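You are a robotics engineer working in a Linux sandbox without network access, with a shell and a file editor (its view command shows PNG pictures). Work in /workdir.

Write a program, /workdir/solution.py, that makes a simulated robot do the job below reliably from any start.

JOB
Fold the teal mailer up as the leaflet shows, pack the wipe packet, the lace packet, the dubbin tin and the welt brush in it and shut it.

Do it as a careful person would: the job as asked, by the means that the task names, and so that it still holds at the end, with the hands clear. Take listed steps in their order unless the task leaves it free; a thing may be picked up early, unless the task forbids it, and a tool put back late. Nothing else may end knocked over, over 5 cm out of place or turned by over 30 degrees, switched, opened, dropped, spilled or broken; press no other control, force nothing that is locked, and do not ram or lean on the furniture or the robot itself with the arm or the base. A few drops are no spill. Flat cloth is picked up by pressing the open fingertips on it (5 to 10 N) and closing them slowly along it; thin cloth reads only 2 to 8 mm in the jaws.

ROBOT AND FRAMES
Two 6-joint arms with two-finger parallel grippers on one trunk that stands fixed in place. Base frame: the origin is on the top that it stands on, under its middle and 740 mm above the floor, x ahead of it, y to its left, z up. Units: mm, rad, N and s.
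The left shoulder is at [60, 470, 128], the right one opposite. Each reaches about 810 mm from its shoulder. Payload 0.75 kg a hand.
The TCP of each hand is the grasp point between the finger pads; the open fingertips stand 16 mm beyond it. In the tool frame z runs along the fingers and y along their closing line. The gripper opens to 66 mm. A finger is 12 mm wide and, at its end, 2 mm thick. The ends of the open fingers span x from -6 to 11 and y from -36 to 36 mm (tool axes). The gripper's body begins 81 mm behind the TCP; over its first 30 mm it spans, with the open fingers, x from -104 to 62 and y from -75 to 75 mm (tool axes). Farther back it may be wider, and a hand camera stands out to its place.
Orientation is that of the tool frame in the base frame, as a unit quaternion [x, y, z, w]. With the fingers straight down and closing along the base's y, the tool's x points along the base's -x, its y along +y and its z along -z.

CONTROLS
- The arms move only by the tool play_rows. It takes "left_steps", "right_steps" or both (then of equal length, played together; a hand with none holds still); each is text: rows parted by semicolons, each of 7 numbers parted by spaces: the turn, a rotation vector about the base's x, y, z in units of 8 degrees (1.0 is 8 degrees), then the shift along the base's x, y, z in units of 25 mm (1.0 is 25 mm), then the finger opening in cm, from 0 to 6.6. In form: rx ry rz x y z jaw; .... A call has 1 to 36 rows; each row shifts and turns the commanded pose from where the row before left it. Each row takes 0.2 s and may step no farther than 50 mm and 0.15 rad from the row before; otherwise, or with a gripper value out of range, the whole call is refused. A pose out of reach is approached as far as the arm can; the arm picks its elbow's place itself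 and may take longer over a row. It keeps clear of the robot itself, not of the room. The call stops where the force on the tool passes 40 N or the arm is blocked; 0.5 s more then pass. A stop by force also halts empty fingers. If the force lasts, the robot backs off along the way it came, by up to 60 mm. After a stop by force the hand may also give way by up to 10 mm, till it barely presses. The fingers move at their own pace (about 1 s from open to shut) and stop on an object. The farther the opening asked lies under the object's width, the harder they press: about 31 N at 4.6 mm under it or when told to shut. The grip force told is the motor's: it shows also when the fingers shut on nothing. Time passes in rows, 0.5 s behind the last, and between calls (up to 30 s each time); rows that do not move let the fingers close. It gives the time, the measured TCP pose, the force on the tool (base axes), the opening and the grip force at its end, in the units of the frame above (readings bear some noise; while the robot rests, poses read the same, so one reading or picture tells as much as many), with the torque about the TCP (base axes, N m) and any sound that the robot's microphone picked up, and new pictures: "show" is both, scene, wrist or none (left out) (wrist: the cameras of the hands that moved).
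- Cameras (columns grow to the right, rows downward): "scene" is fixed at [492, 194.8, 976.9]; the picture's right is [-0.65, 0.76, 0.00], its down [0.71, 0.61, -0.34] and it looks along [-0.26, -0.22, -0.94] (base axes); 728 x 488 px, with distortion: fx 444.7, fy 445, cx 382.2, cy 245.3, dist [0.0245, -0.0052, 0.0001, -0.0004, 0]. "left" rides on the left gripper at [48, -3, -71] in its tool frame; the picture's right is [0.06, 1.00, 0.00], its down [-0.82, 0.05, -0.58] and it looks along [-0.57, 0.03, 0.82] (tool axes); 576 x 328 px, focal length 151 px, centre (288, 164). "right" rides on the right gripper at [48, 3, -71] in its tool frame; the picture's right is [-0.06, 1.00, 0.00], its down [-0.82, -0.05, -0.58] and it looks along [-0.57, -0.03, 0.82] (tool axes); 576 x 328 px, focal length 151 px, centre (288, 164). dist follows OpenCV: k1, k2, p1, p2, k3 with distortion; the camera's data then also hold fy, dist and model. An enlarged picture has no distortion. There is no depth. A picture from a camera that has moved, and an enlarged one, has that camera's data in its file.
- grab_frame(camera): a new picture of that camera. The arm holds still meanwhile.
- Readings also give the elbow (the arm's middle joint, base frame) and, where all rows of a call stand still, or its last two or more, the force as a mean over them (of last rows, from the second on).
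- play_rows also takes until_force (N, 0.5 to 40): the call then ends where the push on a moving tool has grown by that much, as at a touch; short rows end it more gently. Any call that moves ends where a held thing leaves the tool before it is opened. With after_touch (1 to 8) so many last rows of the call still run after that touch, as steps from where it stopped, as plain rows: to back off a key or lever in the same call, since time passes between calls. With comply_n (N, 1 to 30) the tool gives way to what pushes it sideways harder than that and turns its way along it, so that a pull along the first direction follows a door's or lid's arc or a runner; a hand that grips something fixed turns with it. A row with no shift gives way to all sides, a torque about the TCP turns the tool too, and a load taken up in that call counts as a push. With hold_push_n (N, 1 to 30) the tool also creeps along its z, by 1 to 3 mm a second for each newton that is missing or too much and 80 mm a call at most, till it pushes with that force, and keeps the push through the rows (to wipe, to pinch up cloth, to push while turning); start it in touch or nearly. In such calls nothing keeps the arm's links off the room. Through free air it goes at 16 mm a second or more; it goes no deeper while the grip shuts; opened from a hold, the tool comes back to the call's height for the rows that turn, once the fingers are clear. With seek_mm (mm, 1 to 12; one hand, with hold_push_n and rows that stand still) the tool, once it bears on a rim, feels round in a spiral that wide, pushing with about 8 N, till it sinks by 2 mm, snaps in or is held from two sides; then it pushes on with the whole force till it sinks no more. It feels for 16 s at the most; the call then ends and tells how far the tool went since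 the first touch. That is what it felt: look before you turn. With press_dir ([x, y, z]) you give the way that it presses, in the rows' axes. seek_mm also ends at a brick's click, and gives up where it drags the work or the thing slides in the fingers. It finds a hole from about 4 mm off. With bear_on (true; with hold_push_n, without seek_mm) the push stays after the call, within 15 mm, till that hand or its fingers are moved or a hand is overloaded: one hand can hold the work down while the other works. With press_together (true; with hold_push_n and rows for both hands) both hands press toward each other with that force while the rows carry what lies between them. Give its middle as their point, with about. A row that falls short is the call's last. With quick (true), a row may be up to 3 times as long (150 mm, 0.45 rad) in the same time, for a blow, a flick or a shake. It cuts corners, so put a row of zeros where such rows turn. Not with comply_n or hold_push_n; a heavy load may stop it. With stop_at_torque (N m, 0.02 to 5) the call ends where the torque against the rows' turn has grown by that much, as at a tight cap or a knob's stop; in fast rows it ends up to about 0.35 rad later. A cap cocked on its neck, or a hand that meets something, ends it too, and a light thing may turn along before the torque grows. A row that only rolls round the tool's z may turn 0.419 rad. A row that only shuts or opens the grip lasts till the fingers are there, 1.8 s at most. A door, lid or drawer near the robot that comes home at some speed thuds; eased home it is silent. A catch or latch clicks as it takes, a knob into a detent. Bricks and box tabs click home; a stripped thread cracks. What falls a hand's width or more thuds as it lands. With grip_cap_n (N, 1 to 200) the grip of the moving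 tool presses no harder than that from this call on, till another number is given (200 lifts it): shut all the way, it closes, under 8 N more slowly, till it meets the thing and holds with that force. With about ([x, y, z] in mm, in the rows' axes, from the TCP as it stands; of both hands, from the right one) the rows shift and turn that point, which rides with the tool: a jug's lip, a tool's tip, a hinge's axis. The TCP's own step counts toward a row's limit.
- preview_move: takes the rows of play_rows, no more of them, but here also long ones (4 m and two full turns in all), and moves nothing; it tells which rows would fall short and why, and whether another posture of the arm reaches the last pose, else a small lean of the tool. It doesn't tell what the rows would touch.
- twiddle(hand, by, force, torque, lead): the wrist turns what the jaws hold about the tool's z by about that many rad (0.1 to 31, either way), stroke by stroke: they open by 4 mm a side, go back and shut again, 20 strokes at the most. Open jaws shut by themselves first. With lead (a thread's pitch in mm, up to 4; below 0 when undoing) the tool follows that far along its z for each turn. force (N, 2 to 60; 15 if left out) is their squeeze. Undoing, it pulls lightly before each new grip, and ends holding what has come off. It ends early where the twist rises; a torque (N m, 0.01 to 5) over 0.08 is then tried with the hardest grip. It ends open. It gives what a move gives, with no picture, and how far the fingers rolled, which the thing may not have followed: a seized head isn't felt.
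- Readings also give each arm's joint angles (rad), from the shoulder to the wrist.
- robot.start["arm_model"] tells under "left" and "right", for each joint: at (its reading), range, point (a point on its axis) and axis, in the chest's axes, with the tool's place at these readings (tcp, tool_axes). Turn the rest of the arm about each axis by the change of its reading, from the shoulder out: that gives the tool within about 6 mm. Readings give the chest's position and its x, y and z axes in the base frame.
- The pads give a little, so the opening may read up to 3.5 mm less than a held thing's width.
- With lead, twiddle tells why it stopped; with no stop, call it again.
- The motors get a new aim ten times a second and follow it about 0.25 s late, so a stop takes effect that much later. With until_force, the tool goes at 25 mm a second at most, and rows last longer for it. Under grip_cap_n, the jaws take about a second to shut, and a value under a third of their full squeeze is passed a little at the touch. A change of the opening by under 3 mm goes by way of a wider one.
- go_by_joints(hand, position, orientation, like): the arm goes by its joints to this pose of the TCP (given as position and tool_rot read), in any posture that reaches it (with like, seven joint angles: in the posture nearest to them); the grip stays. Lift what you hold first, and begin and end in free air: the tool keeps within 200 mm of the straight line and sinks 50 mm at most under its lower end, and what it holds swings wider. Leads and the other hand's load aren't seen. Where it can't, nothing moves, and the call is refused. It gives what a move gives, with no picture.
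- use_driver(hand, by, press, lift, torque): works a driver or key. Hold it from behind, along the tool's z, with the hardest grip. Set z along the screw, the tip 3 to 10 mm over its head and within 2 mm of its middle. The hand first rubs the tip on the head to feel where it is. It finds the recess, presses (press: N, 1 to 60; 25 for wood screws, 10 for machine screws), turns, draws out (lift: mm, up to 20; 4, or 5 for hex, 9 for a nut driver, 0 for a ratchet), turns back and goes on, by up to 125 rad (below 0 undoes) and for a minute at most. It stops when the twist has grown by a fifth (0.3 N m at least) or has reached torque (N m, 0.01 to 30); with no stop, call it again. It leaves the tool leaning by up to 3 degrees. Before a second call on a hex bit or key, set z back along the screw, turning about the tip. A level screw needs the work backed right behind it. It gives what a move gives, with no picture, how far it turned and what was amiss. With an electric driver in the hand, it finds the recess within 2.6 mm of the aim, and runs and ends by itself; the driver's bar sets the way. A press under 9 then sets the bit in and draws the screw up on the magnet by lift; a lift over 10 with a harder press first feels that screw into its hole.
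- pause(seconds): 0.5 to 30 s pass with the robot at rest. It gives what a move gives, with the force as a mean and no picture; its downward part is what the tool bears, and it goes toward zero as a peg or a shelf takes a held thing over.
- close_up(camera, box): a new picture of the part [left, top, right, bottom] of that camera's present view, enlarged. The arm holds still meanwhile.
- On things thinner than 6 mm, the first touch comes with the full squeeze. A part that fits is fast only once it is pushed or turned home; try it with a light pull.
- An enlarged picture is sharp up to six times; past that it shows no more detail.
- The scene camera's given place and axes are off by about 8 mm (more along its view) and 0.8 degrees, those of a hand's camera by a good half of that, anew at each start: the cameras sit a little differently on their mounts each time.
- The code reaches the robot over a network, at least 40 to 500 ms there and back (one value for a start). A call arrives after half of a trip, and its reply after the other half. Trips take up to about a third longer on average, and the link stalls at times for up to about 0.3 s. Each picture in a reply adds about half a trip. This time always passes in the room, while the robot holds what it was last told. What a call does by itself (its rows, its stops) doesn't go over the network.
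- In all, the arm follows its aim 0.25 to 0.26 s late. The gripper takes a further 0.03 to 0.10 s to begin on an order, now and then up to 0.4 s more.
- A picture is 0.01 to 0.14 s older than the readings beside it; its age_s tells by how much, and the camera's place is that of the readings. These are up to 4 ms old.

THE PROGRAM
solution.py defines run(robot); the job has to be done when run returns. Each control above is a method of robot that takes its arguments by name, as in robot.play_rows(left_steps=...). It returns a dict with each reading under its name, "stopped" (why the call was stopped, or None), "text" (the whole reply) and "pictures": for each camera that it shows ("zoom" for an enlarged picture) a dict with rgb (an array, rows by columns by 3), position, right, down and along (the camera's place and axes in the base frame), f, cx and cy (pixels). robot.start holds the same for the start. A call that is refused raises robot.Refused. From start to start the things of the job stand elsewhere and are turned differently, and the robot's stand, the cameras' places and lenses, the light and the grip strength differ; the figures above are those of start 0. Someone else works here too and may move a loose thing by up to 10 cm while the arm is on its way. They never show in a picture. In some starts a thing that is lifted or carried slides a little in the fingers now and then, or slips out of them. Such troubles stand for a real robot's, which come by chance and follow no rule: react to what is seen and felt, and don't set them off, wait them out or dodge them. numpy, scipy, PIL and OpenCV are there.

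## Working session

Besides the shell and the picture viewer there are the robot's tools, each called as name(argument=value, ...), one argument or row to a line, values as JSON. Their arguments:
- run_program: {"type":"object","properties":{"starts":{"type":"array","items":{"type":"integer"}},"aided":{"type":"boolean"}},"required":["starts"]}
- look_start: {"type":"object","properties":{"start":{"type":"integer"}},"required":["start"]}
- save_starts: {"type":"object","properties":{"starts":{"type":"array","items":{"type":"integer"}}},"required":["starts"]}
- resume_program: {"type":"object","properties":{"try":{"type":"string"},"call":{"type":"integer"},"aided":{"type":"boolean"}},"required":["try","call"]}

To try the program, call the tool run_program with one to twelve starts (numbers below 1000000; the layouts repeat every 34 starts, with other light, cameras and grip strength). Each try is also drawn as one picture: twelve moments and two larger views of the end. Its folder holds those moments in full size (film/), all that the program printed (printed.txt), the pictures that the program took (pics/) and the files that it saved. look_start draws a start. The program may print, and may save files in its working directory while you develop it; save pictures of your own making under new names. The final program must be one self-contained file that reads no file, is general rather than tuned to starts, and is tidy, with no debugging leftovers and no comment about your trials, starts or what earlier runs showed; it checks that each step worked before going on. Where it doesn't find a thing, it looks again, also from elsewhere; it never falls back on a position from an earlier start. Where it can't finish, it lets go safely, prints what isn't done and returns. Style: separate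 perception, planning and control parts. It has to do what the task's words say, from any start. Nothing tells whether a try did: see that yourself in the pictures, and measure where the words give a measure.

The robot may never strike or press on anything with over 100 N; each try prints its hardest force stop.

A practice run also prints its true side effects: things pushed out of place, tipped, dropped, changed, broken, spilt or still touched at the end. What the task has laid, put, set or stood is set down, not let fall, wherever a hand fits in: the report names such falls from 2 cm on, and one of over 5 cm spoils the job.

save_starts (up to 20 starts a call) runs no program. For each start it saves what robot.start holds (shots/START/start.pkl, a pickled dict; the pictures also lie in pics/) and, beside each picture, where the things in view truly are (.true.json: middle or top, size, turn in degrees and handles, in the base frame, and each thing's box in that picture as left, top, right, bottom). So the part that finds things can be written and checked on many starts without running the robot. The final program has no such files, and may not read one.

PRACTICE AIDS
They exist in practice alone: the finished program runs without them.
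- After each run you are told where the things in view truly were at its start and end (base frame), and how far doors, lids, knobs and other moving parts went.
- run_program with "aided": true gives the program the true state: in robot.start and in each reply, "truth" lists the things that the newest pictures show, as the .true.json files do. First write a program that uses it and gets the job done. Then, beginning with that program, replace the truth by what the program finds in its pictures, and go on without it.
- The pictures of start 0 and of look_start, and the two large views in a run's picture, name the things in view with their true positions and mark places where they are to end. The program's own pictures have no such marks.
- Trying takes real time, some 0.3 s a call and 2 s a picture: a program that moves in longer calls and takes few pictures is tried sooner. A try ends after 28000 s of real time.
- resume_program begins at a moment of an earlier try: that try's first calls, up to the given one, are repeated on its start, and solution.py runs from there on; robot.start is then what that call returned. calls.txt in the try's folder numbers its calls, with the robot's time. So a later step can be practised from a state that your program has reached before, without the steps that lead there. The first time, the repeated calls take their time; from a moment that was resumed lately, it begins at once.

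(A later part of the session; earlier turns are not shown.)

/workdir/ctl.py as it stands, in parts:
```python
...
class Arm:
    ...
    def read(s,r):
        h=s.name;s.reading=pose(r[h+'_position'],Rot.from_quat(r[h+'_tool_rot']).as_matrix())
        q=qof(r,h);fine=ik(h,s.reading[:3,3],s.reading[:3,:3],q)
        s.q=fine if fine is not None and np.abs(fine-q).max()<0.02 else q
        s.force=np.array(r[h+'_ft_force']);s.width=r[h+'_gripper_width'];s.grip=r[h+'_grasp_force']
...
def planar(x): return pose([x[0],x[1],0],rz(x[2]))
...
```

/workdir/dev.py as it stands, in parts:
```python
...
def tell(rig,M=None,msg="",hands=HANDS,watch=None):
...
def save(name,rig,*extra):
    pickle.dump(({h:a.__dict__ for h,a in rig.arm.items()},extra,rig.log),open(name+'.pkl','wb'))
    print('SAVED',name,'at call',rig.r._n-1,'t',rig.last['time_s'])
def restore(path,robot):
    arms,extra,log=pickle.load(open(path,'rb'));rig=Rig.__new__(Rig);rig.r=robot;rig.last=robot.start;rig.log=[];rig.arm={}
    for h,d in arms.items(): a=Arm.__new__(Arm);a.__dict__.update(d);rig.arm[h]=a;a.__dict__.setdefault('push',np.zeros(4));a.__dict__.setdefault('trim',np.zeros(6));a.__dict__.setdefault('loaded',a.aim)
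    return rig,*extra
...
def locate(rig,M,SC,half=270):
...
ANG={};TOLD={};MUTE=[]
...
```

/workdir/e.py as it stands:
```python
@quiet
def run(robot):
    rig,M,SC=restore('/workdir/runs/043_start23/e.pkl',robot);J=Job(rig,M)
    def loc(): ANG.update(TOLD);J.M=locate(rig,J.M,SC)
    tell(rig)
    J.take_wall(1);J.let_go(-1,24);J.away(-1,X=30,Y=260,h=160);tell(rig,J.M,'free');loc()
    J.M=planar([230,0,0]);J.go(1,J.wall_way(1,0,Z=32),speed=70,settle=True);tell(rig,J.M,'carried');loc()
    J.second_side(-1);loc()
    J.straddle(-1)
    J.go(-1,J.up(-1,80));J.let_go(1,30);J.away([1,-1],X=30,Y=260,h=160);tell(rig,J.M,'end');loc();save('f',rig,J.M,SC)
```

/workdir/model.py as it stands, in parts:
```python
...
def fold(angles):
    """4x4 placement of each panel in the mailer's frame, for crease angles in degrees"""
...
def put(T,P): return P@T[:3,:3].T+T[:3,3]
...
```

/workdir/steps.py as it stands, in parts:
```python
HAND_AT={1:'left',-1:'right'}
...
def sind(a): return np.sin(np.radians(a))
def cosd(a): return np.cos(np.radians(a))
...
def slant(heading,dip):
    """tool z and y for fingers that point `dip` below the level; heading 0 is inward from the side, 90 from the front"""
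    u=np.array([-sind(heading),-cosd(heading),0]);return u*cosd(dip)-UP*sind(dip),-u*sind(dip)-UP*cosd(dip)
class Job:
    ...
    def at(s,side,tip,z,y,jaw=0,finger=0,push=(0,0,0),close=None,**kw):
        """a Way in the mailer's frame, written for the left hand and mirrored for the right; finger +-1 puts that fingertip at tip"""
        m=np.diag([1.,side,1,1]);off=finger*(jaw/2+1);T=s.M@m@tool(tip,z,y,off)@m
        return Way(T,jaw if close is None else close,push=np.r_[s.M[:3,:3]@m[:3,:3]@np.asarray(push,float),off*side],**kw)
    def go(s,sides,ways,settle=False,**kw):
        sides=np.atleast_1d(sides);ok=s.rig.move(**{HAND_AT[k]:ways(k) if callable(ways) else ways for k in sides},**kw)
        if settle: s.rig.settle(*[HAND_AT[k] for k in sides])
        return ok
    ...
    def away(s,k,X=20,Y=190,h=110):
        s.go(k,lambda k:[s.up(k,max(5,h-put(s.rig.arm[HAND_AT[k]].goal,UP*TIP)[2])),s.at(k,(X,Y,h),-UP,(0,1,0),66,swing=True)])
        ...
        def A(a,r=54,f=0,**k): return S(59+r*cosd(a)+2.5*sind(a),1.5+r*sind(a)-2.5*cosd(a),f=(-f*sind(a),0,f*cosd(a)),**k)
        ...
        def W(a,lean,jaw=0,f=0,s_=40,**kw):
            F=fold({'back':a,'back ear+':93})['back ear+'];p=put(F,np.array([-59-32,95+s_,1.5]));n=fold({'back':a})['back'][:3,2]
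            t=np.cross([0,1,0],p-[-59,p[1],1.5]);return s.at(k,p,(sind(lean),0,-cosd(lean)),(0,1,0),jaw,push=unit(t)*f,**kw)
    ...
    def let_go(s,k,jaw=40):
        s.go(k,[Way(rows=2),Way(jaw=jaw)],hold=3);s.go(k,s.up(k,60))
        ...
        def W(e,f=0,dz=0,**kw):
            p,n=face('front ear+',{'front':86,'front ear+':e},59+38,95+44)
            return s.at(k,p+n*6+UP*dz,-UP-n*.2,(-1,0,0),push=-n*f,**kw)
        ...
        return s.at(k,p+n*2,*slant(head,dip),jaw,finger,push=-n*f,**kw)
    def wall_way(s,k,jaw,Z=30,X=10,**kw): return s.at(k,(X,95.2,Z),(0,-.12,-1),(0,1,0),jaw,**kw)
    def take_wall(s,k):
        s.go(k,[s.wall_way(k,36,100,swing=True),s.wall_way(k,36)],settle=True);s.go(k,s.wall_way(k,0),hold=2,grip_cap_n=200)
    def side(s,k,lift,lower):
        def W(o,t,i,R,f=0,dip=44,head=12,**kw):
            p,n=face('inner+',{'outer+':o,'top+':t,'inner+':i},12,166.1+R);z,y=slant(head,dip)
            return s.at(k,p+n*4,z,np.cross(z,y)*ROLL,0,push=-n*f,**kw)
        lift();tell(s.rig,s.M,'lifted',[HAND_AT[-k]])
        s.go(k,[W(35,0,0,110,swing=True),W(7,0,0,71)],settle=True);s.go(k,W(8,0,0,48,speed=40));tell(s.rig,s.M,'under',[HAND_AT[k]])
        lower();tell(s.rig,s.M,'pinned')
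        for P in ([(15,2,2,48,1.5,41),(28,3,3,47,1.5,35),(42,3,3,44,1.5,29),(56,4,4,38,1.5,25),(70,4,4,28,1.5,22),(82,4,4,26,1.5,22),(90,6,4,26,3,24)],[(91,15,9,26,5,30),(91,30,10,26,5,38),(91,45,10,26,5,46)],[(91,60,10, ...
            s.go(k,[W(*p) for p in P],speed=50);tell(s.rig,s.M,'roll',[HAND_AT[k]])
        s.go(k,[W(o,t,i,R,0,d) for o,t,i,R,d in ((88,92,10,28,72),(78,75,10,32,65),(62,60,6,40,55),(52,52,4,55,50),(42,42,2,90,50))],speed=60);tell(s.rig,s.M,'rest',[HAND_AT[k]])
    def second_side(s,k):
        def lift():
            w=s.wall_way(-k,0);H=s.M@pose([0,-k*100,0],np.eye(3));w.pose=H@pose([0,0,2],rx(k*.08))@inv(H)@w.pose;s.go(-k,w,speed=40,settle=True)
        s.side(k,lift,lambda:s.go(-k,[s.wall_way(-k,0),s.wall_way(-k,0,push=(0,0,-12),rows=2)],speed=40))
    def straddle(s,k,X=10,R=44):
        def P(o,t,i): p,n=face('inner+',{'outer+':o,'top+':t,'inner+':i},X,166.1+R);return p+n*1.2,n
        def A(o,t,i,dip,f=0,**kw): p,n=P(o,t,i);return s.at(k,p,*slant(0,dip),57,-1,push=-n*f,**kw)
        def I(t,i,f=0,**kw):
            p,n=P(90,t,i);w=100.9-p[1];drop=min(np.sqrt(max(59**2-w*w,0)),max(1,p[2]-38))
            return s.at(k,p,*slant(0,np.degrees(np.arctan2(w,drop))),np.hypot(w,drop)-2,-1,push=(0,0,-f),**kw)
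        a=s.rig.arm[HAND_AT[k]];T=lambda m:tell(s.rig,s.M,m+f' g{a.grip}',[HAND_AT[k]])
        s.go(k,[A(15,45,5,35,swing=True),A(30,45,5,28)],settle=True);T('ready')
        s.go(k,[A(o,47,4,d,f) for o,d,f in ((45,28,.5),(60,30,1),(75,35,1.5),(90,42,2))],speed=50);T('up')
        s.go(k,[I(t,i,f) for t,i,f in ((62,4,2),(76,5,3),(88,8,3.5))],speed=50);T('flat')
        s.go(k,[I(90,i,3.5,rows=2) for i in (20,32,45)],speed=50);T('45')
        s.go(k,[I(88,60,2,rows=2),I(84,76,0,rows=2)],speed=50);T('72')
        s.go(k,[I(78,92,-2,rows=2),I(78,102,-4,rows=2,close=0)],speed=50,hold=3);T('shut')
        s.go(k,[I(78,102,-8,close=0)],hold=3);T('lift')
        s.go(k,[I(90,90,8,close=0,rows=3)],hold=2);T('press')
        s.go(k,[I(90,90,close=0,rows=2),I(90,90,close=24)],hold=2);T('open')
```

resume_program(
  try="043_start23",
  call=182,
  aided=true,
)

```text
start 23: the program ran to its end; ended at 532 s after 46 calls; force stops 1, the hardest at 42 N; side effects: none; picture: runs/044_start23/film.png
truly, at the start (base frame, mm): teal mailer middle [228.0, 7.0, 2.0], turned 88.0 degrees; wipe packet middle [173.0, 325.0, 9.0], turned 32.0 degrees; teal mailer inside top [224.0, 7.0, 3.0], turned 88.0 degrees; lace packet middle [69.0, 249.0, 9.0], turned -11.0 degrees; dubbin tin middle [171.0, -372.0, 9.0], turned -29.0 degrees; welt brush middle [247.0, -301.0, 10.0], turned 85.0 degrees; teal mailer left front ear middle [313.0, -117.0, 2.0], turned to -0.0 degrees (shut 90.0, open 0.0); teal mailer right front ear middle [320.0, 125.0, 2.0], turned to -0.0 degrees (shut 90.0, open 0.0); teal mailer left inner wall middle [222.0, -190.0, 2.0], turned to 0.0 degrees (shut 90.0, open 0.0); teal mailer front wall middle [317.0, 4.0, 2.0], turned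 to 0.0 degrees (shut 90.0, open 0.0); teal mailer left wall top middle [223.0, -156.0, 2.0], turned to 0.0 degrees (shut 90.0, open 0.0); teal mailer left outer wall middle [224.0, -122.0, 2.0], turned to -0.0 degrees (shut 90.0, open 0.0); teal mailer right outer wall middle [232.0, 135.0, 2.0], turned to -0.0 degrees (shut 90.0, open 0.0); teal mailer right wall top middle [233.0, 169.0, 2.0], turned to 0.0 degrees (shut 90.0, open 0.0); teal mailer right inner wall middle [234.0, 203.0, 2.0], turned to 0.0 degrees (shut 90.0, open 0.0); teal mailer right back ear middle [143.0, 130.0, 2.0], turned to 0.0 degrees (shut 90.0, open 0.0)
truly, at the end (base frame, mm): teal mailer middle [243.0, 5.0, 2.0], turned 92.0 degrees; wipe packet middle [173.0, 325.0, 9.0], turned 32.0 degrees; teal mailer inside top [239.0, 5.0, 3.0], turned 92.0 degrees; lace packet middle [69.0, 249.0, 9.0], turned -11.0 degrees; dubbin tin middle [171.0, -372.0, 9.0], turned -29.0 degrees; welt brush middle [259.0, -284.0, 10.0], turned 86.0 degrees; teal mailer left lid wing middle [173.0, -107.0, 120.0], turned to 0.5 degrees (shut 90.0, open 0.0); teal mailer left wall top middle [245.0, -90.0, 64.0], turned to 72.9 degrees (shut 90.0, open 0.0); teal mailer right lid wing middle [167.0, 112.0, 120.0], turned to 0.3 degrees (shut 90.0, open 0.0); teal mailer right wall top middle [240.0, 100.0, 63.0], turned to 82.9 degrees (shut 90.0, open 0.0); teal mailer left front ear middle [280.0, -89.0, 32.0], turned to 89.5 degrees (shut 90.0, open 0.0); teal mailer left outer wall middle [245.0, -94.0, 32.0], turned to 89.8 degrees (shut 90.0, open 0.0); teal mailer left inner wall middle [245.0, -87.0, 35.0], turned to 106.2 degrees (shut 90.0, open 0.0); teal mailer left back ear middle [209.0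, -91.0, 33.0], turned to 89.5 degrees (shut 90.0, open 0.0); teal mailer right outer wall middle [240.0, 103.0, 32.0], turned to 89.5 degrees (shut 90.0, open 0.0); teal mailer right front ear middle [275.0, 101.0, 32.0], turned to 89.5 degrees (shut 90.0, open 0.0)
truly, parts that move: teal mailer left front ear turns from 90 (shut) to 0 (open) degrees: -0 at the start, -0 to 148.4 on the way, 89.5 at the end; teal mailer right front ear turns from 90 (shut) to 0 (open) degrees: -0 at the start, -0 to 94.2 on the way, 89.5 at the end; teal mailer left inner wall turns from 90 (shut) to 0 (open) degrees: 0 at the start, 0 to 110.2 on the way, 106.2 at the end; teal mailer front wall turns from 90 (shut) to 0 (open) degrees: 0 at the start, 0 to 86.3 on the way, 86 at the end; teal mailer left wall top turns from 90 (shut) to 0 (open) degrees: 0 at the start, 0 to 89.4 on the way, 72.9 at the end; teal mailer left outer wall turns from 90 (shut) to 0 (open) degrees: -0 at the start, -0 to 92.9 on the way, 89.8 at the end; teal mailer right outer wall turns from 90 (shut) to 0 (open) degrees: -0 at the start, -0 to 89.9 on the way, 89.5 at the end; teal mailer right wall top turns from 90 (shut) to 0 (open) degrees: 0 at the start, 0 to 98.3 on the way, 82.9 at the end
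```

```bash
cd /workdir && ./lg
```

```text
runs/044_start23
 #0 l(353 96 90) e(-0 2 -1) F(0 -1 -2) w24 r(335 -104 33) e(3 -3 0) F(1 1 4) w2 | (350 -3 2) 92 0 bear+=90 bear-=83 fear+=90 fear-=94 inner+=99 outer+=90 top+=80
free #9 l(7 92 33) e(-3 -3 3) F(1 -1 0) w9 r(29 -261 157) e(-1 -0 -3) F(3 2 2) w66 | (349 -5 12) 92 5 back=88 front=86 lid=-1 top+=82
  at (348.8 -9.7) 2.2 59
carried #14 l(10 95 32) e(0 -0 0) F(2 -2 -0) w9 r(156 -262 156) e(-1 -2 -4) F(3 2 1) w66 | (235 -1 11) 90 5 
  at (234.1 -4.3) -0.9 79
lifted #16 l(10 98 32) e(-0 0 -0) F(2 -3 0) w9 | (238 -4 18) 89 10 
under #22 r(20 -219 12) e(7 -5 -0) F(-5 -8 23) w0 | (238 -3 19) 89 10 
pinned #23 l(12 98 32) e(2 3 2) F(1 0 18) w9 r(21 -217 12) e(8 -3 -0) F(-3 -7 21) w0 | (241 -3 13) 90 7 
roll #24 r(15 -101 84) e(3 -2 -12) F(-1 -2 0) w0 | (241 -2 10) 90 5 bear-=88 inner+=97 inner-=1 outer-=82 top+=83 top-=8
roll #25 r(26 -86 72) e(14 -12 -14) F(-3 -16 6) w0 | (247 3 4) 94 2 bear-=126 fear-=148 outer-=93 top-=19
  !! stopped in row 6 (right hand): the force on the tool passed its limit at 42 N (the readings are from after the stop); the commanded pose is now the measured one []
roll #26 r(35 -81 65) e(0 0 0) F(0 -2 6) w0 | (251 7 2) 96 0 bear-=119 fear-=141 top-=63
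rest #27 r(22 -159 137) e(10 -3 -2) F(2 3 -1) w0 | (246 5 9) 92 4 back=84 top-=32
  at (245.4 12.3) 1.6 82
ready g0.0 #33 r(10 -177 55) e(-0 0 -1) F(-2 -2 1) w57 | (246 4 9) 92 5 bear-=92 fear-=95 outer-=50
up g0.4 #34 r(12 -84 64) e(2 -3 -10) F(-1 -6 3) w58 | (247 5 9) 93 4 inner-=8 outer-=91 top-=67
flat g0.7 #35 r(10 -85 34) e(0 -10 -15) F(-1 -1 3) w56 | (246 7 2) 92 0 inner-=31 top-=88
45 g0.6 #36 r(12 -92 21) e(3 -11 -12) F(-2 -3 3) w41 | (246 7 2) 92 0 bear-=89 fear-=90 inner-=61 outer-=88 top-=89
72 g1.5 #37 r(10 -95 14) e(0 -7 -8) F(1 8 1) w25 | (244 5 3) 92 1 inner-=75
shut g19.6 #38 r(11 -102 13) e(1 -6 -6) F(2 5 0) w8 | (244 5 2) 93 0 inner+=98 inner-=110 outer-=90 top+=82 top-=70
lift g19.9 #39 r(13 -101 15) e(4 -5 -5) F(-1 0 -2) w9 | (246 6 3) 93 1 
press g19.7 #40 r(11 -103 13) e(2 -7 -5) F(2 8 16) w9 | (244 5 2) 93 0 inner-=109 top-=71
open g0.1 #41 r(15 -104 14) e(5 -8 -4) F(-2 -2 -0) w24 | (243 3 8) 92 4 inner-=107 top-=72
end #45 l(32 257 167) e(2 -3 7) F(2 -3 1) w66 r(32 -260 160) e(2 1 0) F(2 2 1) w66 | (243 5 2) 92 0 inner+=96
  at (243.7 4.3) 1.4 80
SAVED f at call 46 t 531.0
```

```bash
cd /workdir
sed -i "s/(X,95.2,Z),(0,-.12,-1),(0,1,0)/(X,95.2,Z),(0,0,-1),(0,1,0)/" steps.py && sed -i "s/planar(\[230,0,0\])/planar([230,55,0])/" e.py && sed -i "s/(91,90,10,26,4.5,68),(91,100,12,26,5,72)\]/(91,90,10,26,4.5,68),(91,105,12,26,5,72),(91,115,14,26,5.5,75)]/; s/((88,92,10,28,72),/((90,104,10,27,74),(88,92,10,28,72),/; s/I(78,102,-8,close=0)/I(78,100,-5,close=0)/" steps.py && ./mk
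```

```text
(no output)
```

resume_program(
  try="043_start23",
  call=182,
  aided=true,
)

```text
start 23: the program ran to its end; ended at 529 s after 45 calls; force stops 5, the hardest at 59 N; side effects: none; picture: runs/045_start23/film.png
truly, at the start (base frame, mm): teal mailer middle [228.0, 7.0, 2.0], turned 88.0 degrees; wipe packet middle [173.0, 325.0, 9.0], turned 32.0 degrees; teal mailer inside top [224.0, 7.0, 3.0], turned 88.0 degrees; lace packet middle [69.0, 249.0, 9.0], turned -11.0 degrees; dubbin tin middle [171.0, -372.0, 9.0], turned -29.0 degrees; welt brush middle [247.0, -301.0, 10.0], turned 85.0 degrees; teal mailer left front ear middle [313.0, -117.0, 2.0], turned to -0.0 degrees (shut 90.0, open 0.0); teal mailer right front ear middle [320.0, 125.0, 2.0], turned to -0.0 degrees (shut 90.0, open 0.0); teal mailer left inner wall middle [222.0, -190.0, 2.0], turned to 0.0 degrees (shut 90.0, open 0.0); teal mailer front wall middle [317.0, 4.0, 2.0], turned to 0.0 degrees (shut 90.0, open 0.0); teal mailer left wall top middle [223.0, -156.0, 2.0], turned to 0.0 degrees (shut 90.0, open 0.0); teal mailer left outer wall middle [224.0, -122.0, 2.0], turned to -0.0 degrees (shut 90.0, open 0.0); teal mailer right outer wall middle [232.0, 135.0, 2.0], turned to -0.0 degrees (shut 90.0, open 0.0); teal mailer right wall top middle [233.0, 169.0, 2.0], turned to 0.0 degrees (shut 90.0, open 0.0); teal mailer right inner wall middle [234.0, 203.0, 2.0], turned to 0.0 degrees (shut 90.0, open 0.0); teal mailer right back ear middle [143.0, 130.0, 2.0], turned to 0.0 degrees (shut 90.0, open 0.0)
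truly, at the end (base frame, mm): teal mailer middle [243.0, 65.0, 2.0], turned 91.0 degrees; wipe packet middle [173.0, 325.0, 9.0], turned 32.0 degrees; teal mailer inside top [239.0, 64.0, 3.0], turned 91.0 degrees; lace packet middle [69.0, 249.0, 9.0], turned -11.0 degrees; dubbin tin middle [171.0, -372.0, 9.0], turned -29.0 degrees; welt brush middle [247.0, -301.0, 10.0], turned 85.0 degrees; teal mailer left inner wall middle [245.0, -51.0, 80.0], turned to 28.2 degrees (shut 90.0, open 0.0); teal mailer left wall top middle [246.0, -70.0, 54.0], turned to 47.6 degrees (shut 90.0, open 0.0); teal mailer right lid wing middle [167.0, 172.0, 120.0], turned to 0.3 degrees (shut 90.0, open 0.0); teal mailer left lid wing middle [172.0, -47.0, 120.0], turned to 0.5 degrees (shut 90.0, open 0.0); teal mailer right wall top middle [240.0, 160.0, 63.0], turned to 80.4 degrees (shut 90.0, open 0.0); teal mailer left outer wall middle [245.0, -52.0, 26.0], turned to 52.6 degrees (shut 90.0, open 0.0); teal mailer right front ear middle [276.0, 160.0, 33.0], turned to 89.5 degrees (shut 90.0, open 0.0); teal mailer right outer wall middle [240.0, 163.0, 32.0], turned to 89.6 degrees (shut 90.0, open 0.0); teal mailer right inner wall middle [241.0, 156.0, 34.0], turned to 98.8 degrees (shut 90.0, open 0.0); teal mailer left front ear middle [280.0, -27.0, 33.0], turned to 94.5 degrees (shut 90.0, open 0.0)
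truly, parts that move: teal mailer left front ear turns from 90 (shut) to 0 (open) degrees: -0 at the start, -0 to 145.3 on the way, 94.5 at the end; teal mailer right front ear turns from 90 (shut) to 0 (open) degrees: -0 at the start, -0 to 90 on the way, 89.5 at the end; teal mailer left inner wall turns from 90 (shut) to 0 (open) degrees: 0 at the start, 0 to 65 on the way, 28.2 at the end; teal mailer front wall turns from 90 (shut) to 0 (open) degrees: 0 at the start, 0 to 86.3 on the way, 85.5 at the end; teal mailer left wall top turns from 90 (shut) to 0 (open) degrees: 0 at the start, 0 to 89.2 on the way, 47.6 at the end; teal mailer left outer wall turns from 90 (shut) to 0 (open) degrees: -0 at the start, -0 to 92.8 on the way, 52.6 at the end; teal mailer right outer wall turns from 90 (shut) to 0 (open) degrees: -0 at the start, -0 to 90.4 on the way, 89.6 at the end; teal mailer right wall top turns from 90 (shut) to 0 (open) degrees: 0 at the start, 0 to 80.6 on the way, 80.4 at the end
```

```bash
cd /workdir && ./lg
```

```text
runs/045_start23
 #0 l(353 96 90) e(-0 2 -1) F(0 -1 -2) w24 r(335 -104 33) e(3 -3 0) F(1 1 4) w2 | (350 -3 2) 92 0 bear+=90 bear-=83 fear+=90 fear-=94 inner+=99 outer+=90 top+=80
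free #9 l(6 92 33) e(-3 -3 3) F(1 -2 -1) w9 r(29 -261 156) e(-0 -1 -4) F(5 1 1) w66 | (348 -3 4) 93 0 back=88 front=86 lid=-1
  at (347.6 -4.7) 2.5 115
carried #13 l(10 95 33) e(0 -0 1) F(-1 3 -0) w9 r(156 -317 156) e(-1 -1 -4) F(4 2 1) w66 | (234 57 3) 90 0 back=86
  at (233.3 55.0) -0.0 204
lifted #19 l(11 98 32) e(1 1 -0) F(-0 -0 1) w9 | (238 58 10) 91 4 
under #22 r(15 -217 10) e(3 -3 -2) F(-1 -7 1) w0 | (238 61 7) 91 3 back=84 inner+=100
pinned #23 l(11 99 30) e(1 4 0) F(1 3 20) w9 r(15 -215 10) e(3 -1 -2) F(-1 -7 2) w0 | (238 61 2) 91 0 inner-=3 outer-=6 top-=4
roll #24 r(10 -96 96) e(-2 3 0) F(-2 -3 1) w0 | (238 61 2) 91 0 bear-=89 inner-=6 outer-=85 top-=6
roll #25 r(8 -72 85) e(-4 2 -1) F(-2 -6 4) w0 | (238 61 2) 91 0 bear-=93 fear-=96 inner-=12 outer-=91 top-=33
roll #26 r(13 -68 48) e(1 0 0) F(-2 2 4) w0 | (238 61 2) 91 0 bear-=89 fear-=90 inner-=65 outer-=89 top-=89
rest #27 r(13 -156 136) e(1 0 -2) F(2 3 -2) w0 | (238 61 2) 91 0 inner-=32 top-=46
  at (239.1 60.2) 0.6 102
ready g0.2 #32 r(11 -177 56) e(1 0 0) F(-3 -1 2) w57 | (238 61 2) 91 0 outer-=49
up g0.0 #33 r(10 -79 84) e(-0 2 8) F(-4 -12 13) w56 | (238 61 2) 91 0 bear-=105 fear-=119 outer-=92
flat g0.1 #34 r(10 -70 75) e(-0 3 25) F(-7 -15 28) w56 | (238 61 2) 91 0 bear-=115 fear-=134
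45 g3.5 #35 r(10 -74 63) e(-0 5 30) F(-6 -14 31) w42 | (238 61 2) 91 0 bear-=124 fear-=145 inner-=35 outer-=93 top-=56
  !! stopped in row 2 (right hand): the force on the tool passed its limit at 46 N (the readings are from after the stop); the commanded pose is now the measured one []
72 g2.6 #36 r(10 -79 63) e(0 0 0) F(-2 -5 3) w34 | (238 61 2) 91 0 bear-=112 fear-=130 inner-=37 top-=58
  !! stopped in row 7 (right hand): the force on the tool passed its limit at 44 N (the readings are from after the stop); the commanded pose is now the measured one []
shut g0.0 #37 r(14 -85 65) e(0 0 0) F(-1 -4 -1) w29 | (241 63 2) 91 0 bear-=98 fear-=103 inner-=36 outer-=87 top-=59
  !! stopped in row 3 (right hand): the force on the tool passed its limit at 40 N (the readings are from after the stop); the commanded pose is now the measured one []
lift g0.1 #38 r(17 -88 65) e(0 0 0) F(-1 -3 5) w3 | (242 65 2) 91 0 bear-=109 fear-=124 inner-=20 outer-=92 top-=78
  !! stopped in row 4 (right hand): the force on the tool passed its limit at 59 N (the readings are from after the stop); the commanded pose is now the measured one []
press g0.8 #39 r(17 -86 65) e(0 0 0) F(-2 -2 6) w0 | (243 65 2) 91 0 bear-=95 fear-=98 inner-=24 outer-=91 top-=80
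  !! stopped in row 3 (right hand): the force on the tool passed its limit at 46 N (the readings are from after the stop); the commanded pose is now the measured one []
open g0.7 #40 r(17 -78 66) e(0 0 0) F(-2 -3 6) w17 | (243 65 2) 91 0 fear-=96 top-=84
end #44 l(33 257 166) e(3 -3 6) F(3 -3 2) w66 r(33 -257 169) e(2 3 9) F(2 3 1) w66 | (243 65 2) 91 0 fear-=94 inner+=99 inner-=28 outer-=53 top-=48
  at (243.4 64.2) 1.0 159
SAVED f at call 45 t 527.9
```

```bash
cd /workdir
python3 - <<'E'
s=open('steps.py').read()
a=s.index("        for P in ([(15,2,2,48");b=s.index("    def second_side")
s=s[:a]+'''        for P in ([(15,2,2,48,1.5,41),(28,3,3,47,1.5,35),(42,3,3,44,1.5,29),(56,4,4,38,1.5,25),(70,4,4,28,1.5,22),(82,4,4,26,1.5,22),(88,6,4,26,3,24)],[(89,15,9,26,4.5,30),(89,30,10,26,4.5,38),(89,45,10,26,4.5,46)],[(89,60,10,26,4.5,54),(89,75,10,26,4.5,62),(89,90,10,26,4.5,68)]):
            s.go(k,[W(*p) for p in P],speed=50);tell(s.rig,s.M,'roll',[HAND_AT[k]])
        s.go(k,[W(o,t,i,R,0,d) for o,t,i,R,d in ((86,84,10,28,68),(78,75,10,32,65),(62,60,6,40,55),(52,52,4,55,50),(42,42,2,90,50))],speed=60);tell(s.rig,s.M,'rest',[HAND_AT[k]])
'''+s[b:]
s=s.replace("*slant(0,dip),57,-1,push=-n*f,**kw)","*slant(0,dip),66,-1,push=-n*f,**kw)")
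s=s.replace("p,n=P(90,t,i);w=100.9-p[1];drop=min(np.sqrt(max(59**2-w*w,0)),max(1,p[2]-38))","p,n=P(89,t,i);w=101.7-p[1];drop=min(np.sqrt(max(68**2-w*w,0)),max(1,p[2]-38))")
s=s.replace("((45,28,.5),(60,30,1),(75,35,1.5),(90,42,2))","((45,27,.5),(60,27,1),(75,29,1.5),(88,35,2))")
s=s.replace("[A(15,45,5,35,swing=True),A(30,45,5,28)]","[A(15,45,5,38,swing=True),A(30,45,5,31)]")
open('steps.py','w').write(s)
E
./mk runs/043_start23/e.pkl | tail -10
```

```text
ready g0 t=36 gap 168 low 78 23 mast 222 l q4<1.0 q3,5=-0.1,1.0 r q4<0.8 q3,5=1.9,-1.0 
up g0 t=39 gap 86 low 78 34 mast 205 l q4<1.0 q3,5=-0.1,1.0 r q4<0.8 q3,5=1.7,-0.6 
flat g0 t=41 gap 67 low 78 56 mast 187 l q4<1.0 q3,5=-0.1,1.0 r q4<0.7 q3,5=0.3,0.9 
45 g0 t=43 gap 26 low 78 77 mast 181 l q4<1.0 q3,5=-0.1,1.0 r q4<1.2 q3,5=-0.0,1.2 
72 g0 t=45 gap 28 low 78 70 mast 181 l q4<1.0 q3,5=-0.1,1.0 r q4<1.1 q3,5=-0.0,1.2 
shut g0 t=47 gap 37 low 78 66 mast 182 l q4<1.0 q3,5=-0.1,1.0 r q4<1.1 q3,5=0.0,1.1 
lift g0 t=49 gap 45 low 78 66 mast 184 l q4<1.0 q3,5=-0.1,1.0 r q4<1.0 q3,5=0.0,1.1 
press g0 t=50 gap 45 low 78 65 mast 184 l q4<1.0 q3,5=-0.1,1.0 r q4<1.0 q3,5=0.0,1.1 
open g0 t=52 gap 46 low 78 64 mast 184 l q4<1.0 q3,5=-0.1,1.0 r q4<1.0 q3,5=0.0,1.1 
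end t=60 gap 46 low 78 90 mast 184 l q4<1.4 q3,5=-0.1,0.6 r q4<1.4 q3,5=-0.0,0.9 
```

resume_program(
  try="043_start23",
  call=182,
  aided=true,
)

```text
start 23: the program ran to its end; ended at 530 s after 44 calls; force stops 0; side effects: none; picture: runs/046_start23/film.png
truly, at the start (base frame, mm): teal mailer middle [228.0, 7.0, 2.0], turned 88.0 degrees; wipe packet middle [173.0, 325.0, 9.0], turned 32.0 degrees; teal mailer inside top [224.0, 7.0, 3.0], turned 88.0 degrees; lace packet middle [69.0, 249.0, 9.0], turned -11.0 degrees; dubbin tin middle [171.0, -372.0, 9.0], turned -29.0 degrees; welt brush middle [247.0, -301.0, 10.0], turned 85.0 degrees; teal mailer left front ear middle [313.0, -117.0, 2.0], turned to -0.0 degrees (shut 90.0, open 0.0); teal mailer right front ear middle [320.0, 125.0, 2.0], turned to -0.0 degrees (shut 90.0, open 0.0); teal mailer left inner wall middle [222.0, -190.0, 2.0], turned to 0.0 degrees (shut 90.0, open 0.0); teal mailer front wall middle [317.0, 4.0, 2.0], turned to 0.0 degrees (shut 90.0, open 0.0); teal mailer left wall top middle [223.0, -156.0, 2.0], turned to 0.0 degrees (shut 90.0, open 0.0); teal mailer left outer wall middle [224.0, -122.0, 2.0], turned to -0.0 degrees (shut 90.0, open 0.0); teal mailer right outer wall middle [232.0, 135.0, 2.0], turned to -0.0 degrees (shut 90.0, open 0.0); teal mailer right wall top middle [233.0, 169.0, 2.0], turned to 0.0 degrees (shut 90.0, open 0.0); teal mailer right inner wall middle [234.0, 203.0, 2.0], turned to 0.0 degrees (shut 90.0, open 0.0); teal mailer right back ear middle [143.0, 130.0, 2.0], turned to 0.0 degrees (shut 90.0, open 0.0)
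truly, at the end (base frame, mm): teal mailer middle [236.0, 59.0, 2.0], turned 91.0 degrees; wipe packet middle [173.0, 325.0, 9.0], turned 32.0 degrees; teal mailer inside top [232.0, 59.0, 3.0], turned 91.0 degrees; lace packet middle [69.0, 249.0, 9.0], turned -11.0 degrees; dubbin tin middle [171.0, -372.0, 9.0], turned -29.0 degrees; welt brush middle [247.0, -301.0, 10.0], turned 85.0 degrees; teal mailer left wall top middle [238.0, -77.0, 52.0], turned to 51.9 degrees (shut 90.0, open 0.0); teal mailer left inner wall middle [237.0, -49.0, 66.0], turned to 56.1 degrees (shut 90.0, open 0.0); teal mailer left lid wing middle [165.0, -52.0, 120.0], turned to 0.5 degrees (shut 90.0, open 0.0); teal mailer right lid wing middle [162.0, 167.0, 120.0], turned to 0.3 degrees (shut 90.0, open 0.0); teal mailer right wall top middle [235.0, 154.0, 63.0], turned to 80.7 degrees (shut 90.0, open 0.0); teal mailer left outer wall middle [237.0, -59.0, 25.0], turned to 50.8 degrees (shut 90.0, open 0.0); teal mailer left front ear middle [272.0, -36.0, 32.0], turned to 89.4 degrees (shut 90.0, open 0.0); teal mailer right outer wall middle [235.0, 157.0, 32.0], turned to 89.6 degrees (shut 90.0, open 0.0); teal mailer right front ear middle [270.0, 154.0, 32.0], turned to 89.5 degrees (shut 90.0, open 0.0); teal mailer right inner wall middle [235.0, 150.0, 34.0], turned to 98.6 degrees (shut 90.0, open 0.0)
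truly, parts that move: teal mailer left front ear turns from 90 (shut) to 0 (open) degrees: -0 at the start, -0 to 94.6 on the way, 89.4 at the end; teal mailer right front ear turns from 90 (shut) to 0 (open) degrees: -0 at the start, -0 to 89.8 on the way, 89.5 at the end; teal mailer left inner wall turns from 90 (shut) to 0 (open) degrees: 0 at the start, 0 to 98.6 on the way, 56.1 at the end; teal mailer front wall turns from 90 (shut) to 0 (open) degrees: 0 at the start, 0 to 86.3 on the way, 86.2 at the end; teal mailer left wall top turns from 90 (shut) to 0 (open) degrees: 0 at the start, 0 to 90.2 on the way, 51.9 at the end; teal mailer left outer wall turns from 90 (shut) to 0 (open) degrees: -0 at the start, -0 to 90.6 on the way, 50.8 at the end; teal mailer right outer wall turns from 90 (shut) to 0 (open) degrees: -0 at the start, -0 to 90.3 on the way, 89.6 at the end; teal mailer right wall top turns from 90 (shut) to 0 (open) degrees: 0 at the start, 0 to 80.8 on the way, 80.7 at the end
```

```bash
cd /workdir && ./lg | tail -19
```

```text
under #20 r(12 -215 11) e(0 -2 -1) F(-1 -2 2) w0 | (239 59 14) 91 4 back=84
pinned #21 l(8 99 28) e(-2 3 -2) F(1 0 15) w8 r(12 -215 11) e(0 -1 -1) F(-1 -4 1) w0 | (237 60 2) 91 0 inner-=4 outer-=7 top-=4
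roll #22 r(10 -99 96) e(-2 3 -0) F(-2 -4 1) w0 | (237 60 2) 91 0 bear-=89 inner-=5 outer-=84 top-=6
roll #23 r(9 -75 86) e(-3 2 -1) F(-2 -4 5) w0 | (237 60 2) 91 0 bear-=92 inner-=12 outer-=91 top-=30
roll #24 r(9 -66 65) e(-3 -0 1) F(-4 -2 9) w0 | (237 60 2) 91 0 bear-=95 inner-=14 outer-=89 top-=87
rest #25 r(12 -159 135) e(-0 -2 -3) F(2 3 -1) w0 | (237 60 2) 91 0 inner-=2 top-=44
  at (238.8 59.0) 1.0 99
ready g0.0 #31 r(10 -181 51) e(-0 -1 -1) F(-0 0 1) w66 | (237 60 2) 91 0 outer-=48
up g0.4 #32 r(9 -83 68) e(-1 1 -2) F(-3 -5 1) w66 | (237 60 2) 91 0 bear-=92 outer-=87 top-=52
flat g0.0 #33 r(9 -78 46) e(-1 -2 -4) F(-1 -4 2) w56 | (237 60 2) 91 0 inner-=13 outer-=91 top-=86
45 g0.2 #34 r(9 -80 32) e(-1 1 -2) F(-2 -4 2) w41 | (237 60 2) 91 0 bear-=90 fear-=92 inner-=45 outer-=89 top-=90
72 g1.4 #35 r(9 -88 23) e(-0 0 1) F(1 5 1) w28 | (237 60 2) 91 0 fear-=90 inner-=67
shut g16.3 #36 r(9 -91 24) e(-1 4 4) F(1 5 0) w15 | (237 60 2) 91 0 inner-=93 top-=77
lift g16.6 #37 r(9 -91 25) e(-1 3 5) F(-2 -5 0) w15 | (237 60 2) 91 1 inner-=96 top-=75
press g16.0 #38 r(9 -92 23) e(-0 3 5) F(-1 0 21) w14 | (237 60 2) 91 0 inner-=99 top-=74
open g0.8 #39 r(9 -92 24) e(-0 3 5) F(-0 0 0) w24 | (237 60 2) 91 0 inner-=93 top-=73
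end #43 l(32 260 160) e(2 0 0) F(2 -3 1) w66 r(30 -260 159) e(0 0 -1) F(2 3 0) w66 | (236 59 2) 91 0 bear-=88 inner-=56 outer-=51 top-=52
  at (237.3 57.8) 0.2 97
SAVED f at call 44 t 528.7
```

```bash
cd /workdir
python3 - <<'E'
s=open('steps.py').read()
a=s.index("        s.go(k,[I(78,92,-2,rows=2)")
s=s[:a]+'''        s.go(k,[I(80,88,-2,rows=2)],speed=50,grip_cap_n=200);T('88')
        for _ in range(4):
            s.go(k,s.wall_way(k,22,Z=20,X=X),hold=2,speed=40);T('eased')
            s.go(k,s.wall_way(k,0,Z=20,X=X),hold=4);T('shut')
            if a.width<10.5: break
        s.go(k,s.wall_way(k,24,Z=20,X=X),hold=2);T('open')
        s.go(k,s.wall_way(k,24,Z=80,X=X))
        P=lambda Z,**kw:s.at(k,(X,92,Z),(0,0,-1),(1,0,0),20,**kw)
        s.go(k,[P(80),P(68)],settle=True);s.go(k,[P(64,push=(0,0,-16),rows=3)],hold=3);T('press')
        s.go(k,[P(80)]);T('off')
'''
open('steps.py','w').write(s)
E
./mk runs/043_start23/e.pkl | tail -4
```

```text
open g0 t=51 gap 38 low 78 68 mast 183 l q4<1.0 q3,5=-0.1,1.0 r q4<1.1 q3,5=-0.0,1.2 
press g0 t=57 gap 33 low 78 98 mast 164 l q4<1.0 q3,5=-0.1,1.0 r q4<1.3 q3,5=-0.0,-0.4 
off g0 t=59 gap 45 low 78 128 mast 165 l q4<1.0 q3,5=-0.1,1.0 r q4<1.3 q3,5=-0.0,-0.4 
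end t=67 gap 4 low 78 155 mast 165 l q4<1.4 q3,5=-0.1,0.6 r q4<1.6 q3,5=-0.0,0.9 
```

resume_program(
  try="043_start23",
  call=182,
  aided=true,
)

```text
start 23: the program ran to its end; ended at 546 s after 53 calls; force stops 0; side effects: none; picture: runs/047_start23/film.png
truly, at the start (base frame, mm): teal mailer middle [228.0, 7.0, 2.0], turned 88.0 degrees; wipe packet middle [173.0, 325.0, 9.0], turned 32.0 degrees; teal mailer inside top [224.0, 7.0, 3.0], turned 88.0 degrees; lace packet middle [69.0, 249.0, 9.0], turned -11.0 degrees; dubbin tin middle [171.0, -372.0, 9.0], turned -29.0 degrees; welt brush middle [247.0, -301.0, 10.0], turned 85.0 degrees; teal mailer left front ear middle [313.0, -117.0, 2.0], turned to -0.0 degrees (shut 90.0, open 0.0); teal mailer right front ear middle [320.0, 125.0, 2.0], turned to -0.0 degrees (shut 90.0, open 0.0); teal mailer left inner wall middle [222.0, -190.0, 2.0], turned to 0.0 degrees (shut 90.0, open 0.0); teal mailer front wall middle [317.0, 4.0, 2.0], turned to 0.0 degrees (shut 90.0, open 0.0); teal mailer left wall top middle [223.0, -156.0, 2.0], turned to 0.0 degrees (shut 90.0, open 0.0); teal mailer left outer wall middle [224.0, -122.0, 2.0], turned to -0.0 degrees (shut 90.0, open 0.0); teal mailer right outer wall middle [232.0, 135.0, 2.0], turned to -0.0 degrees (shut 90.0, open 0.0); teal mailer right wall top middle [233.0, 169.0, 2.0], turned to 0.0 degrees (shut 90.0, open 0.0); teal mailer right inner wall middle [234.0, 203.0, 2.0], turned to 0.0 degrees (shut 90.0, open 0.0); teal mailer right back ear middle [143.0, 130.0, 2.0], turned to 0.0 degrees (shut 90.0, open 0.0)
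truly, at the end (base frame, mm): teal mailer middle [235.0, 61.0, 2.0], turned 91.0 degrees; wipe packet middle [173.0, 325.0, 9.0], turned 32.0 degrees; teal mailer inside top [231.0, 61.0, 3.0], turned 91.0 degrees; lace packet middle [69.0, 249.0, 9.0], turned -11.0 degrees; dubbin tin middle [171.0, -372.0, 9.0], turned -29.0 degrees; welt brush middle [247.0, -301.0, 10.0], turned 85.0 degrees; teal mailer left lid wing middle [164.0, -50.0, 120.0], turned to 0.5 degrees (shut 90.0, open 0.0); teal mailer right lid wing middle [161.0, 169.0, 120.0], turned to 0.3 degrees (shut 90.0, open 0.0); teal mailer left wall top middle [236.0, -34.0, 64.0], turned to 69.6 degrees (shut 90.0, open 0.0); teal mailer right wall top middle [234.0, 156.0, 63.0], turned to 81.1 degrees (shut 90.0, open 0.0); teal mailer left front ear middle [271.0, -34.0, 32.0], turned to 89.5 degrees (shut 90.0, open 0.0); teal mailer left outer wall middle [236.0, -38.0, 32.0], turned to 89.8 degrees (shut 90.0, open 0.0); teal mailer right outer wall middle [234.0, 159.0, 32.0], turned to 89.6 degrees (shut 90.0, open 0.0); teal mailer right front ear middle [269.0, 156.0, 32.0], turned to 89.5 degrees (shut 90.0, open 0.0); teal mailer left inner wall middle [236.0, -30.0, 35.0], turned to 108.5 degrees (shut 90.0, open 0.0); teal mailer right inner wall middle [234.0, 152.0, 34.0], turned to 98.2 degrees (shut 90.0, open 0.0)
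truly, parts that move: teal mailer left front ear turns from 90 (shut) to 0 (open) degrees: -0 at the start, -0 to 94.2 on the way, 89.5 at the end; teal mailer right front ear turns from 90 (shut) to 0 (open) degrees: -0 at the start, -0 to 89.8 on the way, 89.5 at the end; teal mailer left inner wall turns from 90 (shut) to 0 (open) degrees: 0 at the start, 0 to 110.8 on the way, 108.5 at the end; teal mailer front wall turns from 90 (shut) to 0 (open) degrees: 0 at the start, 0 to 86.3 on the way, 86.2 at the end; teal mailer left wall top turns from 90 (shut) to 0 (open) degrees: 0 at the start, 0 to 91 on the way, 69.6 at the end; teal mailer left outer wall turns from 90 (shut) to 0 (open) degrees: -0 at the start, -0 to 90.6 on the way, 89.8 at the end; teal mailer right outer wall turns from 90 (shut) to 0 (open) degrees: -0 at the start, -0 to 90.3 on the way, 89.6 at the end; teal mailer right wall top turns from 90 (shut) to 0 (open) degrees: 0 at the start, 0 to 81.3 on the way, 81.1 at the end
```

```bash
cd /workdir && ./lg | tail -13
```

```text
up g0.2 #33 r(8 -83 69) e(-2 1 -2) F(-2 -4 1) w66 | (234 62 2) 91 0 outer-=86 top-=52
flat g0.1 #34 r(9 -78 45) e(-1 -3 -5) F(-1 -4 2) w57 | (234 62 2) 91 0 inner-=13 outer-=91 top-=87
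45 g1.3 #35 r(8 -81 31) e(-2 -0 -2) F(-2 -3 2) w39 | (234 62 2) 91 0 bear-=89 fear-=92 inner-=47 outer-=89 top-=90
72 g0.4 #36 r(8 -88 22) e(-1 -0 -1) F(3 6 1) w26 | (234 62 2) 91 0 fear-=90 inner-=69
88 g5.3 #37 r(9 -89 22) e(-1 2 1) F(2 6 -0) w20 | (234 62 2) 91 0 inner-=76 top-=88
eased g2.0 #38 r(8 -91 23) e(-2 4 3) F(-1 0 2) w22 | (233 62 2) 91 0 
shut g27.4 #39 r(8 -94 23) e(-2 1 3) F(-1 -4 6) w8 | (234 62 2) 91 0 inner-=111 outer-=90 top-=69
open g0.0 #40 r(9 -95 21) e(-1 1 1) F(-1 -1 0) w24 | (234 62 2) 91 0 inner-=109
press g0.1 #47 r(8 -92 66) e(-2 -0 2) F(-0 -1 27) w20 | (234 62 2) 91 0 bear-=90
off g0.0 #48 r(10 -90 79) e(-0 2 -1) F(1 1 -1) w20 | (234 62 2) 91 0 
end #52 l(32 259 160) e(2 -1 -0) F(3 -2 1) w66 r(31 -261 159) e(1 -1 -1) F(3 4 1) w66 | (235 61 2) 91 0 inner+=98 inner-=108
  at (236.1 60.1) 0.6 107
SAVED f at call 53 t 544.6
```

```bash
cd /workdir
cat >> steps.py <<'E'
    def seat(s,k,X=10):
        s.go(k,s.wall_way(k,0,Z=22,X=X),hold=6,grip_cap_n=7);tell(s.rig,s.M,'light',[HAND_AT[k]])
        s.go(k,s.wall_way(k,0,Z=19,X=X,push=(0,0,-14),rows=5),hold=3);tell(s.rig,s.M,'slid',[HAND_AT[k]])
        s.go(k,[s.wall_way(k,0,Z=19,X=X,rows=2),s.wall_way(k,26,Z=19,X=X)],hold=2,grip_cap_n=200);s.go(k,s.wall_way(k,26,Z=90,X=X));tell(s.rig,s.M,'seated',[HAND_AT[k]])
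    def pinch(s,k,name,angles,X,Y,heading,jaw,back=0,**kw):
        F=fold(angles)[name];z=F[:3,:3]@[cosd(heading),-sind(heading),0]
        return s.at(k,put(F,np.array([X,Y,1.5]))-z*back,z,F[:3,2],jaw,**kw)
    def tuck(s,k,A):
        def W(t,jaw=0,back=0,**kw): return s.pinch(k,'tuck',dict(A,tuck=t),-262,65,68,jaw,back,**kw)
        T=lambda m:tell(s.rig,s.M,m,[HAND_AT[k]])
        s.go(k,[W(0,40,70,swing=True),W(0,40)],settle=True);s.go(k,W(0),hold=4,grip_cap_n=200);T('held')
        for a in (40,80,120): s.go(k,[W(a-20),W(a)],turn=.5);T('tuck')
        s.go(k,[W(90),W(60)]);s.go(k,W(60,30),hold=2);s.go(k,W(60,30,60));T('off')
    def wings(s,A):
        def W(k,w,lid=0,jaw=0,back=0,**kw): return s.pinch(k,'wing+',dict(A,**{'wing+':w,'lid':lid}),-120.4-77,87.6+30,36,jaw,back,**kw)
        T=lambda m:tell(s.rig,s.M,m);B=[1,-1]
        s.go(B,lambda k:[W(k,0,0,40,70,swing=True),W(k,0,0,40)],settle=True);s.go(B,lambda k:W(k,0),hold=4,grip_cap_n=200);T('held')
        for a in (32,64,95): s.go(B,lambda k:[W(k,a-16,push=(0,0,-2)),W(k,a,push=(0,0,-2))],turn=.5);T('wings')
        for a in (16,32,48): s.go(B,lambda k:[W(k,95,a-8,push=(0,0,-4)),W(k,95,a,push=(0,0,-4))],turn=.4);T('lid')
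        s.go(B,lambda k:W(k,90,48,rows=2));s.go(B,lambda k:W(k,90,48,16),hold=3);T('open')
        s.go(B,lambda k:W(k,90,48,16,50));T('off')
E
cat > e.py <<'E'
@quiet
def run(robot):
    rig,M,SC=restore('/workdir/runs/047_start23/f.pkl',robot);J=Job(rig,M)
    def loc(): ANG.update(TOLD);J.M=locate(rig,J.M,SC)
    tell(rig)
    J.take_wall(-1);J.seat(-1);J.away(-1,X=30,Y=260,h=160)
    J.go(1,[J.wall_way(1,36,100,X=30,swing=True),J.wall_way(1,36,X=30)],settle=True);J.go(1,J.wall_way(1,0,X=30),hold=2,grip_cap_n=200)
    J.M=planar([170,0,0]);J.go(1,J.wall_way(1,0,Z=31,X=30),speed=70,settle=True);J.go(1,J.wall_way(1,0,X=30,push=(0,0,-15),rows=2));tell(rig,J.M,'carried');loc()
    J.tuck(-1,dict(back=TOLD.get('back',85),lid=0))
    J.let_go(1,30);J.away([1,-1],X=30,Y=240,h=160);tell(rig,J.M,'end');loc();save('g',rig,J.M,SC)
    J.wings(dict(back=TOLD.get('back',85)))
    J.away([1,-1],X=60,Y=240,h=160);tell(rig,J.M,'end');loc();save('h',rig,J.M,SC)
E
./mk runs/047_start23/f.pkl
```

```text
light t=6 gap 207 low 208 70 mast 189 l q4<1.4 q3,5=-0.1,0.6 r q4<1.4 q3,5=-0.0,1.1 
slid t=9 gap 232 low 208 67 mast 189 l q4<1.4 q3,5=-0.1,0.6 r q4<1.1 q3,5=-0.0,1.1 
seated t=12 gap 209 low 208 67 mast 189 l q4<1.4 q3,5=-0.1,0.6 r q4<1.3 q3,5=-0.0,1.1 
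carried t=22 gap 179 low 78 161 mast 164 l q4<1.4 q3,5=-0.1,1.2 r q4<1.5 q3,5=-0.0,0.9 
held t=30 gap 119 low 78 181 mast 96 l q4<1.0 q3,5=-0.1,1.2 r q4<1.3 q3,5=2.5,-2.7 
tuck t=32 gap 117 low 78 166 mast 114 l q4<1.0 q3,5=-0.1,1.2 r q4<0.6 q3,5=1.8,-1.5 
tuck t=34 gap 104 low 78 114 mast 127 l q4<1.0 q3,5=-0.1,1.2 r q4<1.1 q3,5=2.0,-1.2 
tuck t=37 gap 100 low 78 69 mast 132 l q4<1.0 q3,5=-0.1,1.2 r q4<1.5 q3,5=2.2,-0.8 
off t=42 gap 100 low 78 75 mast 123 l q4<1.0 q3,5=-0.1,1.2 r q4<1.4 q3,5=1.7,-1.2 
end t=50 gap 142 low 78 150 mast 155 l q4<1.4 q3,5=-0.1,1.0 r q4<1.4 q3,5=-0.0,1.0 
held t=56 gap 192 low 161 161 mast 112 l q4<1.3 q3,5=-0.1,-0.1 r q4<1.3 q3,5=-0.1,-0.1 
wings t=58 gap 164 low 164 164 mast 114 l q4<0.9 q3,5=0.5,-1.3 r q4<0.8 q3,5=0.5,-1.3 
wings t=60 gap 97 low 167 167 mast 123 l q4<1.3 q3,5=0.5,-1.8 r q4<1.3 q3,5=0.5,-1.8 
wings t=62 gap 3 low 170 170 mast 110 l q4<1.6 q3,5=0.4,-2.1 r q4<1.6 q3,5=0.4,-2.1 
lid t=64 gap 3 low 148 148 mast 123 l q4<1.8 q3,5=0.6,-2.3 r q4<1.8 q3,5=0.6,-2.3 
lid t=66 gap 3 low 105 105 mast 173 l q4<1.9 q3,5=0.7,-2.4 r q4<1.9 q3,5=0.8,-2.4 
lid t=67 gap 3 low 57 57 mast 189 l q4<2.1 q3,5=0.9,-2.4 r q4<2.1 q3,5=0.9,-2.4 
open t=70 gap 13 low 57 57 mast 196 l q4<2.0 q3,5=0.9,-2.4 r q4<2.0 q3,5=0.9,-2.4 
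off t=71 gap 23 low 62 62 mast 218 l q4<2.2 q3,5=0.9,-2.3 r q4<2.1 q3,5=1.0,-2.3 Traceback (most recent call last):
  File "/workdir/tools/dry.py", line 71, in <module>
    if __name__=='__main__': main(sys.argv[1])
                             ~~~~^^^^^^^^^^^^^
  File "/workdir/tools/dry.py", line 70, in main
    g['run'].inner(fake)
    ~~~~~~~~~~~~~~^^^^^^
  File "<string>", line 565, in run
  File "<string>", line 359, in away
  File "<string>", line 353, in go
  File "<string>", line 256, in move
  File "<string>", line 222, in path
  File "<string>", line 215, in reach
Stuck: the left hand cannot reach [245.  88. 137.] [ 0.8  0.8  1.1  1.   2.2 -2.2]
```

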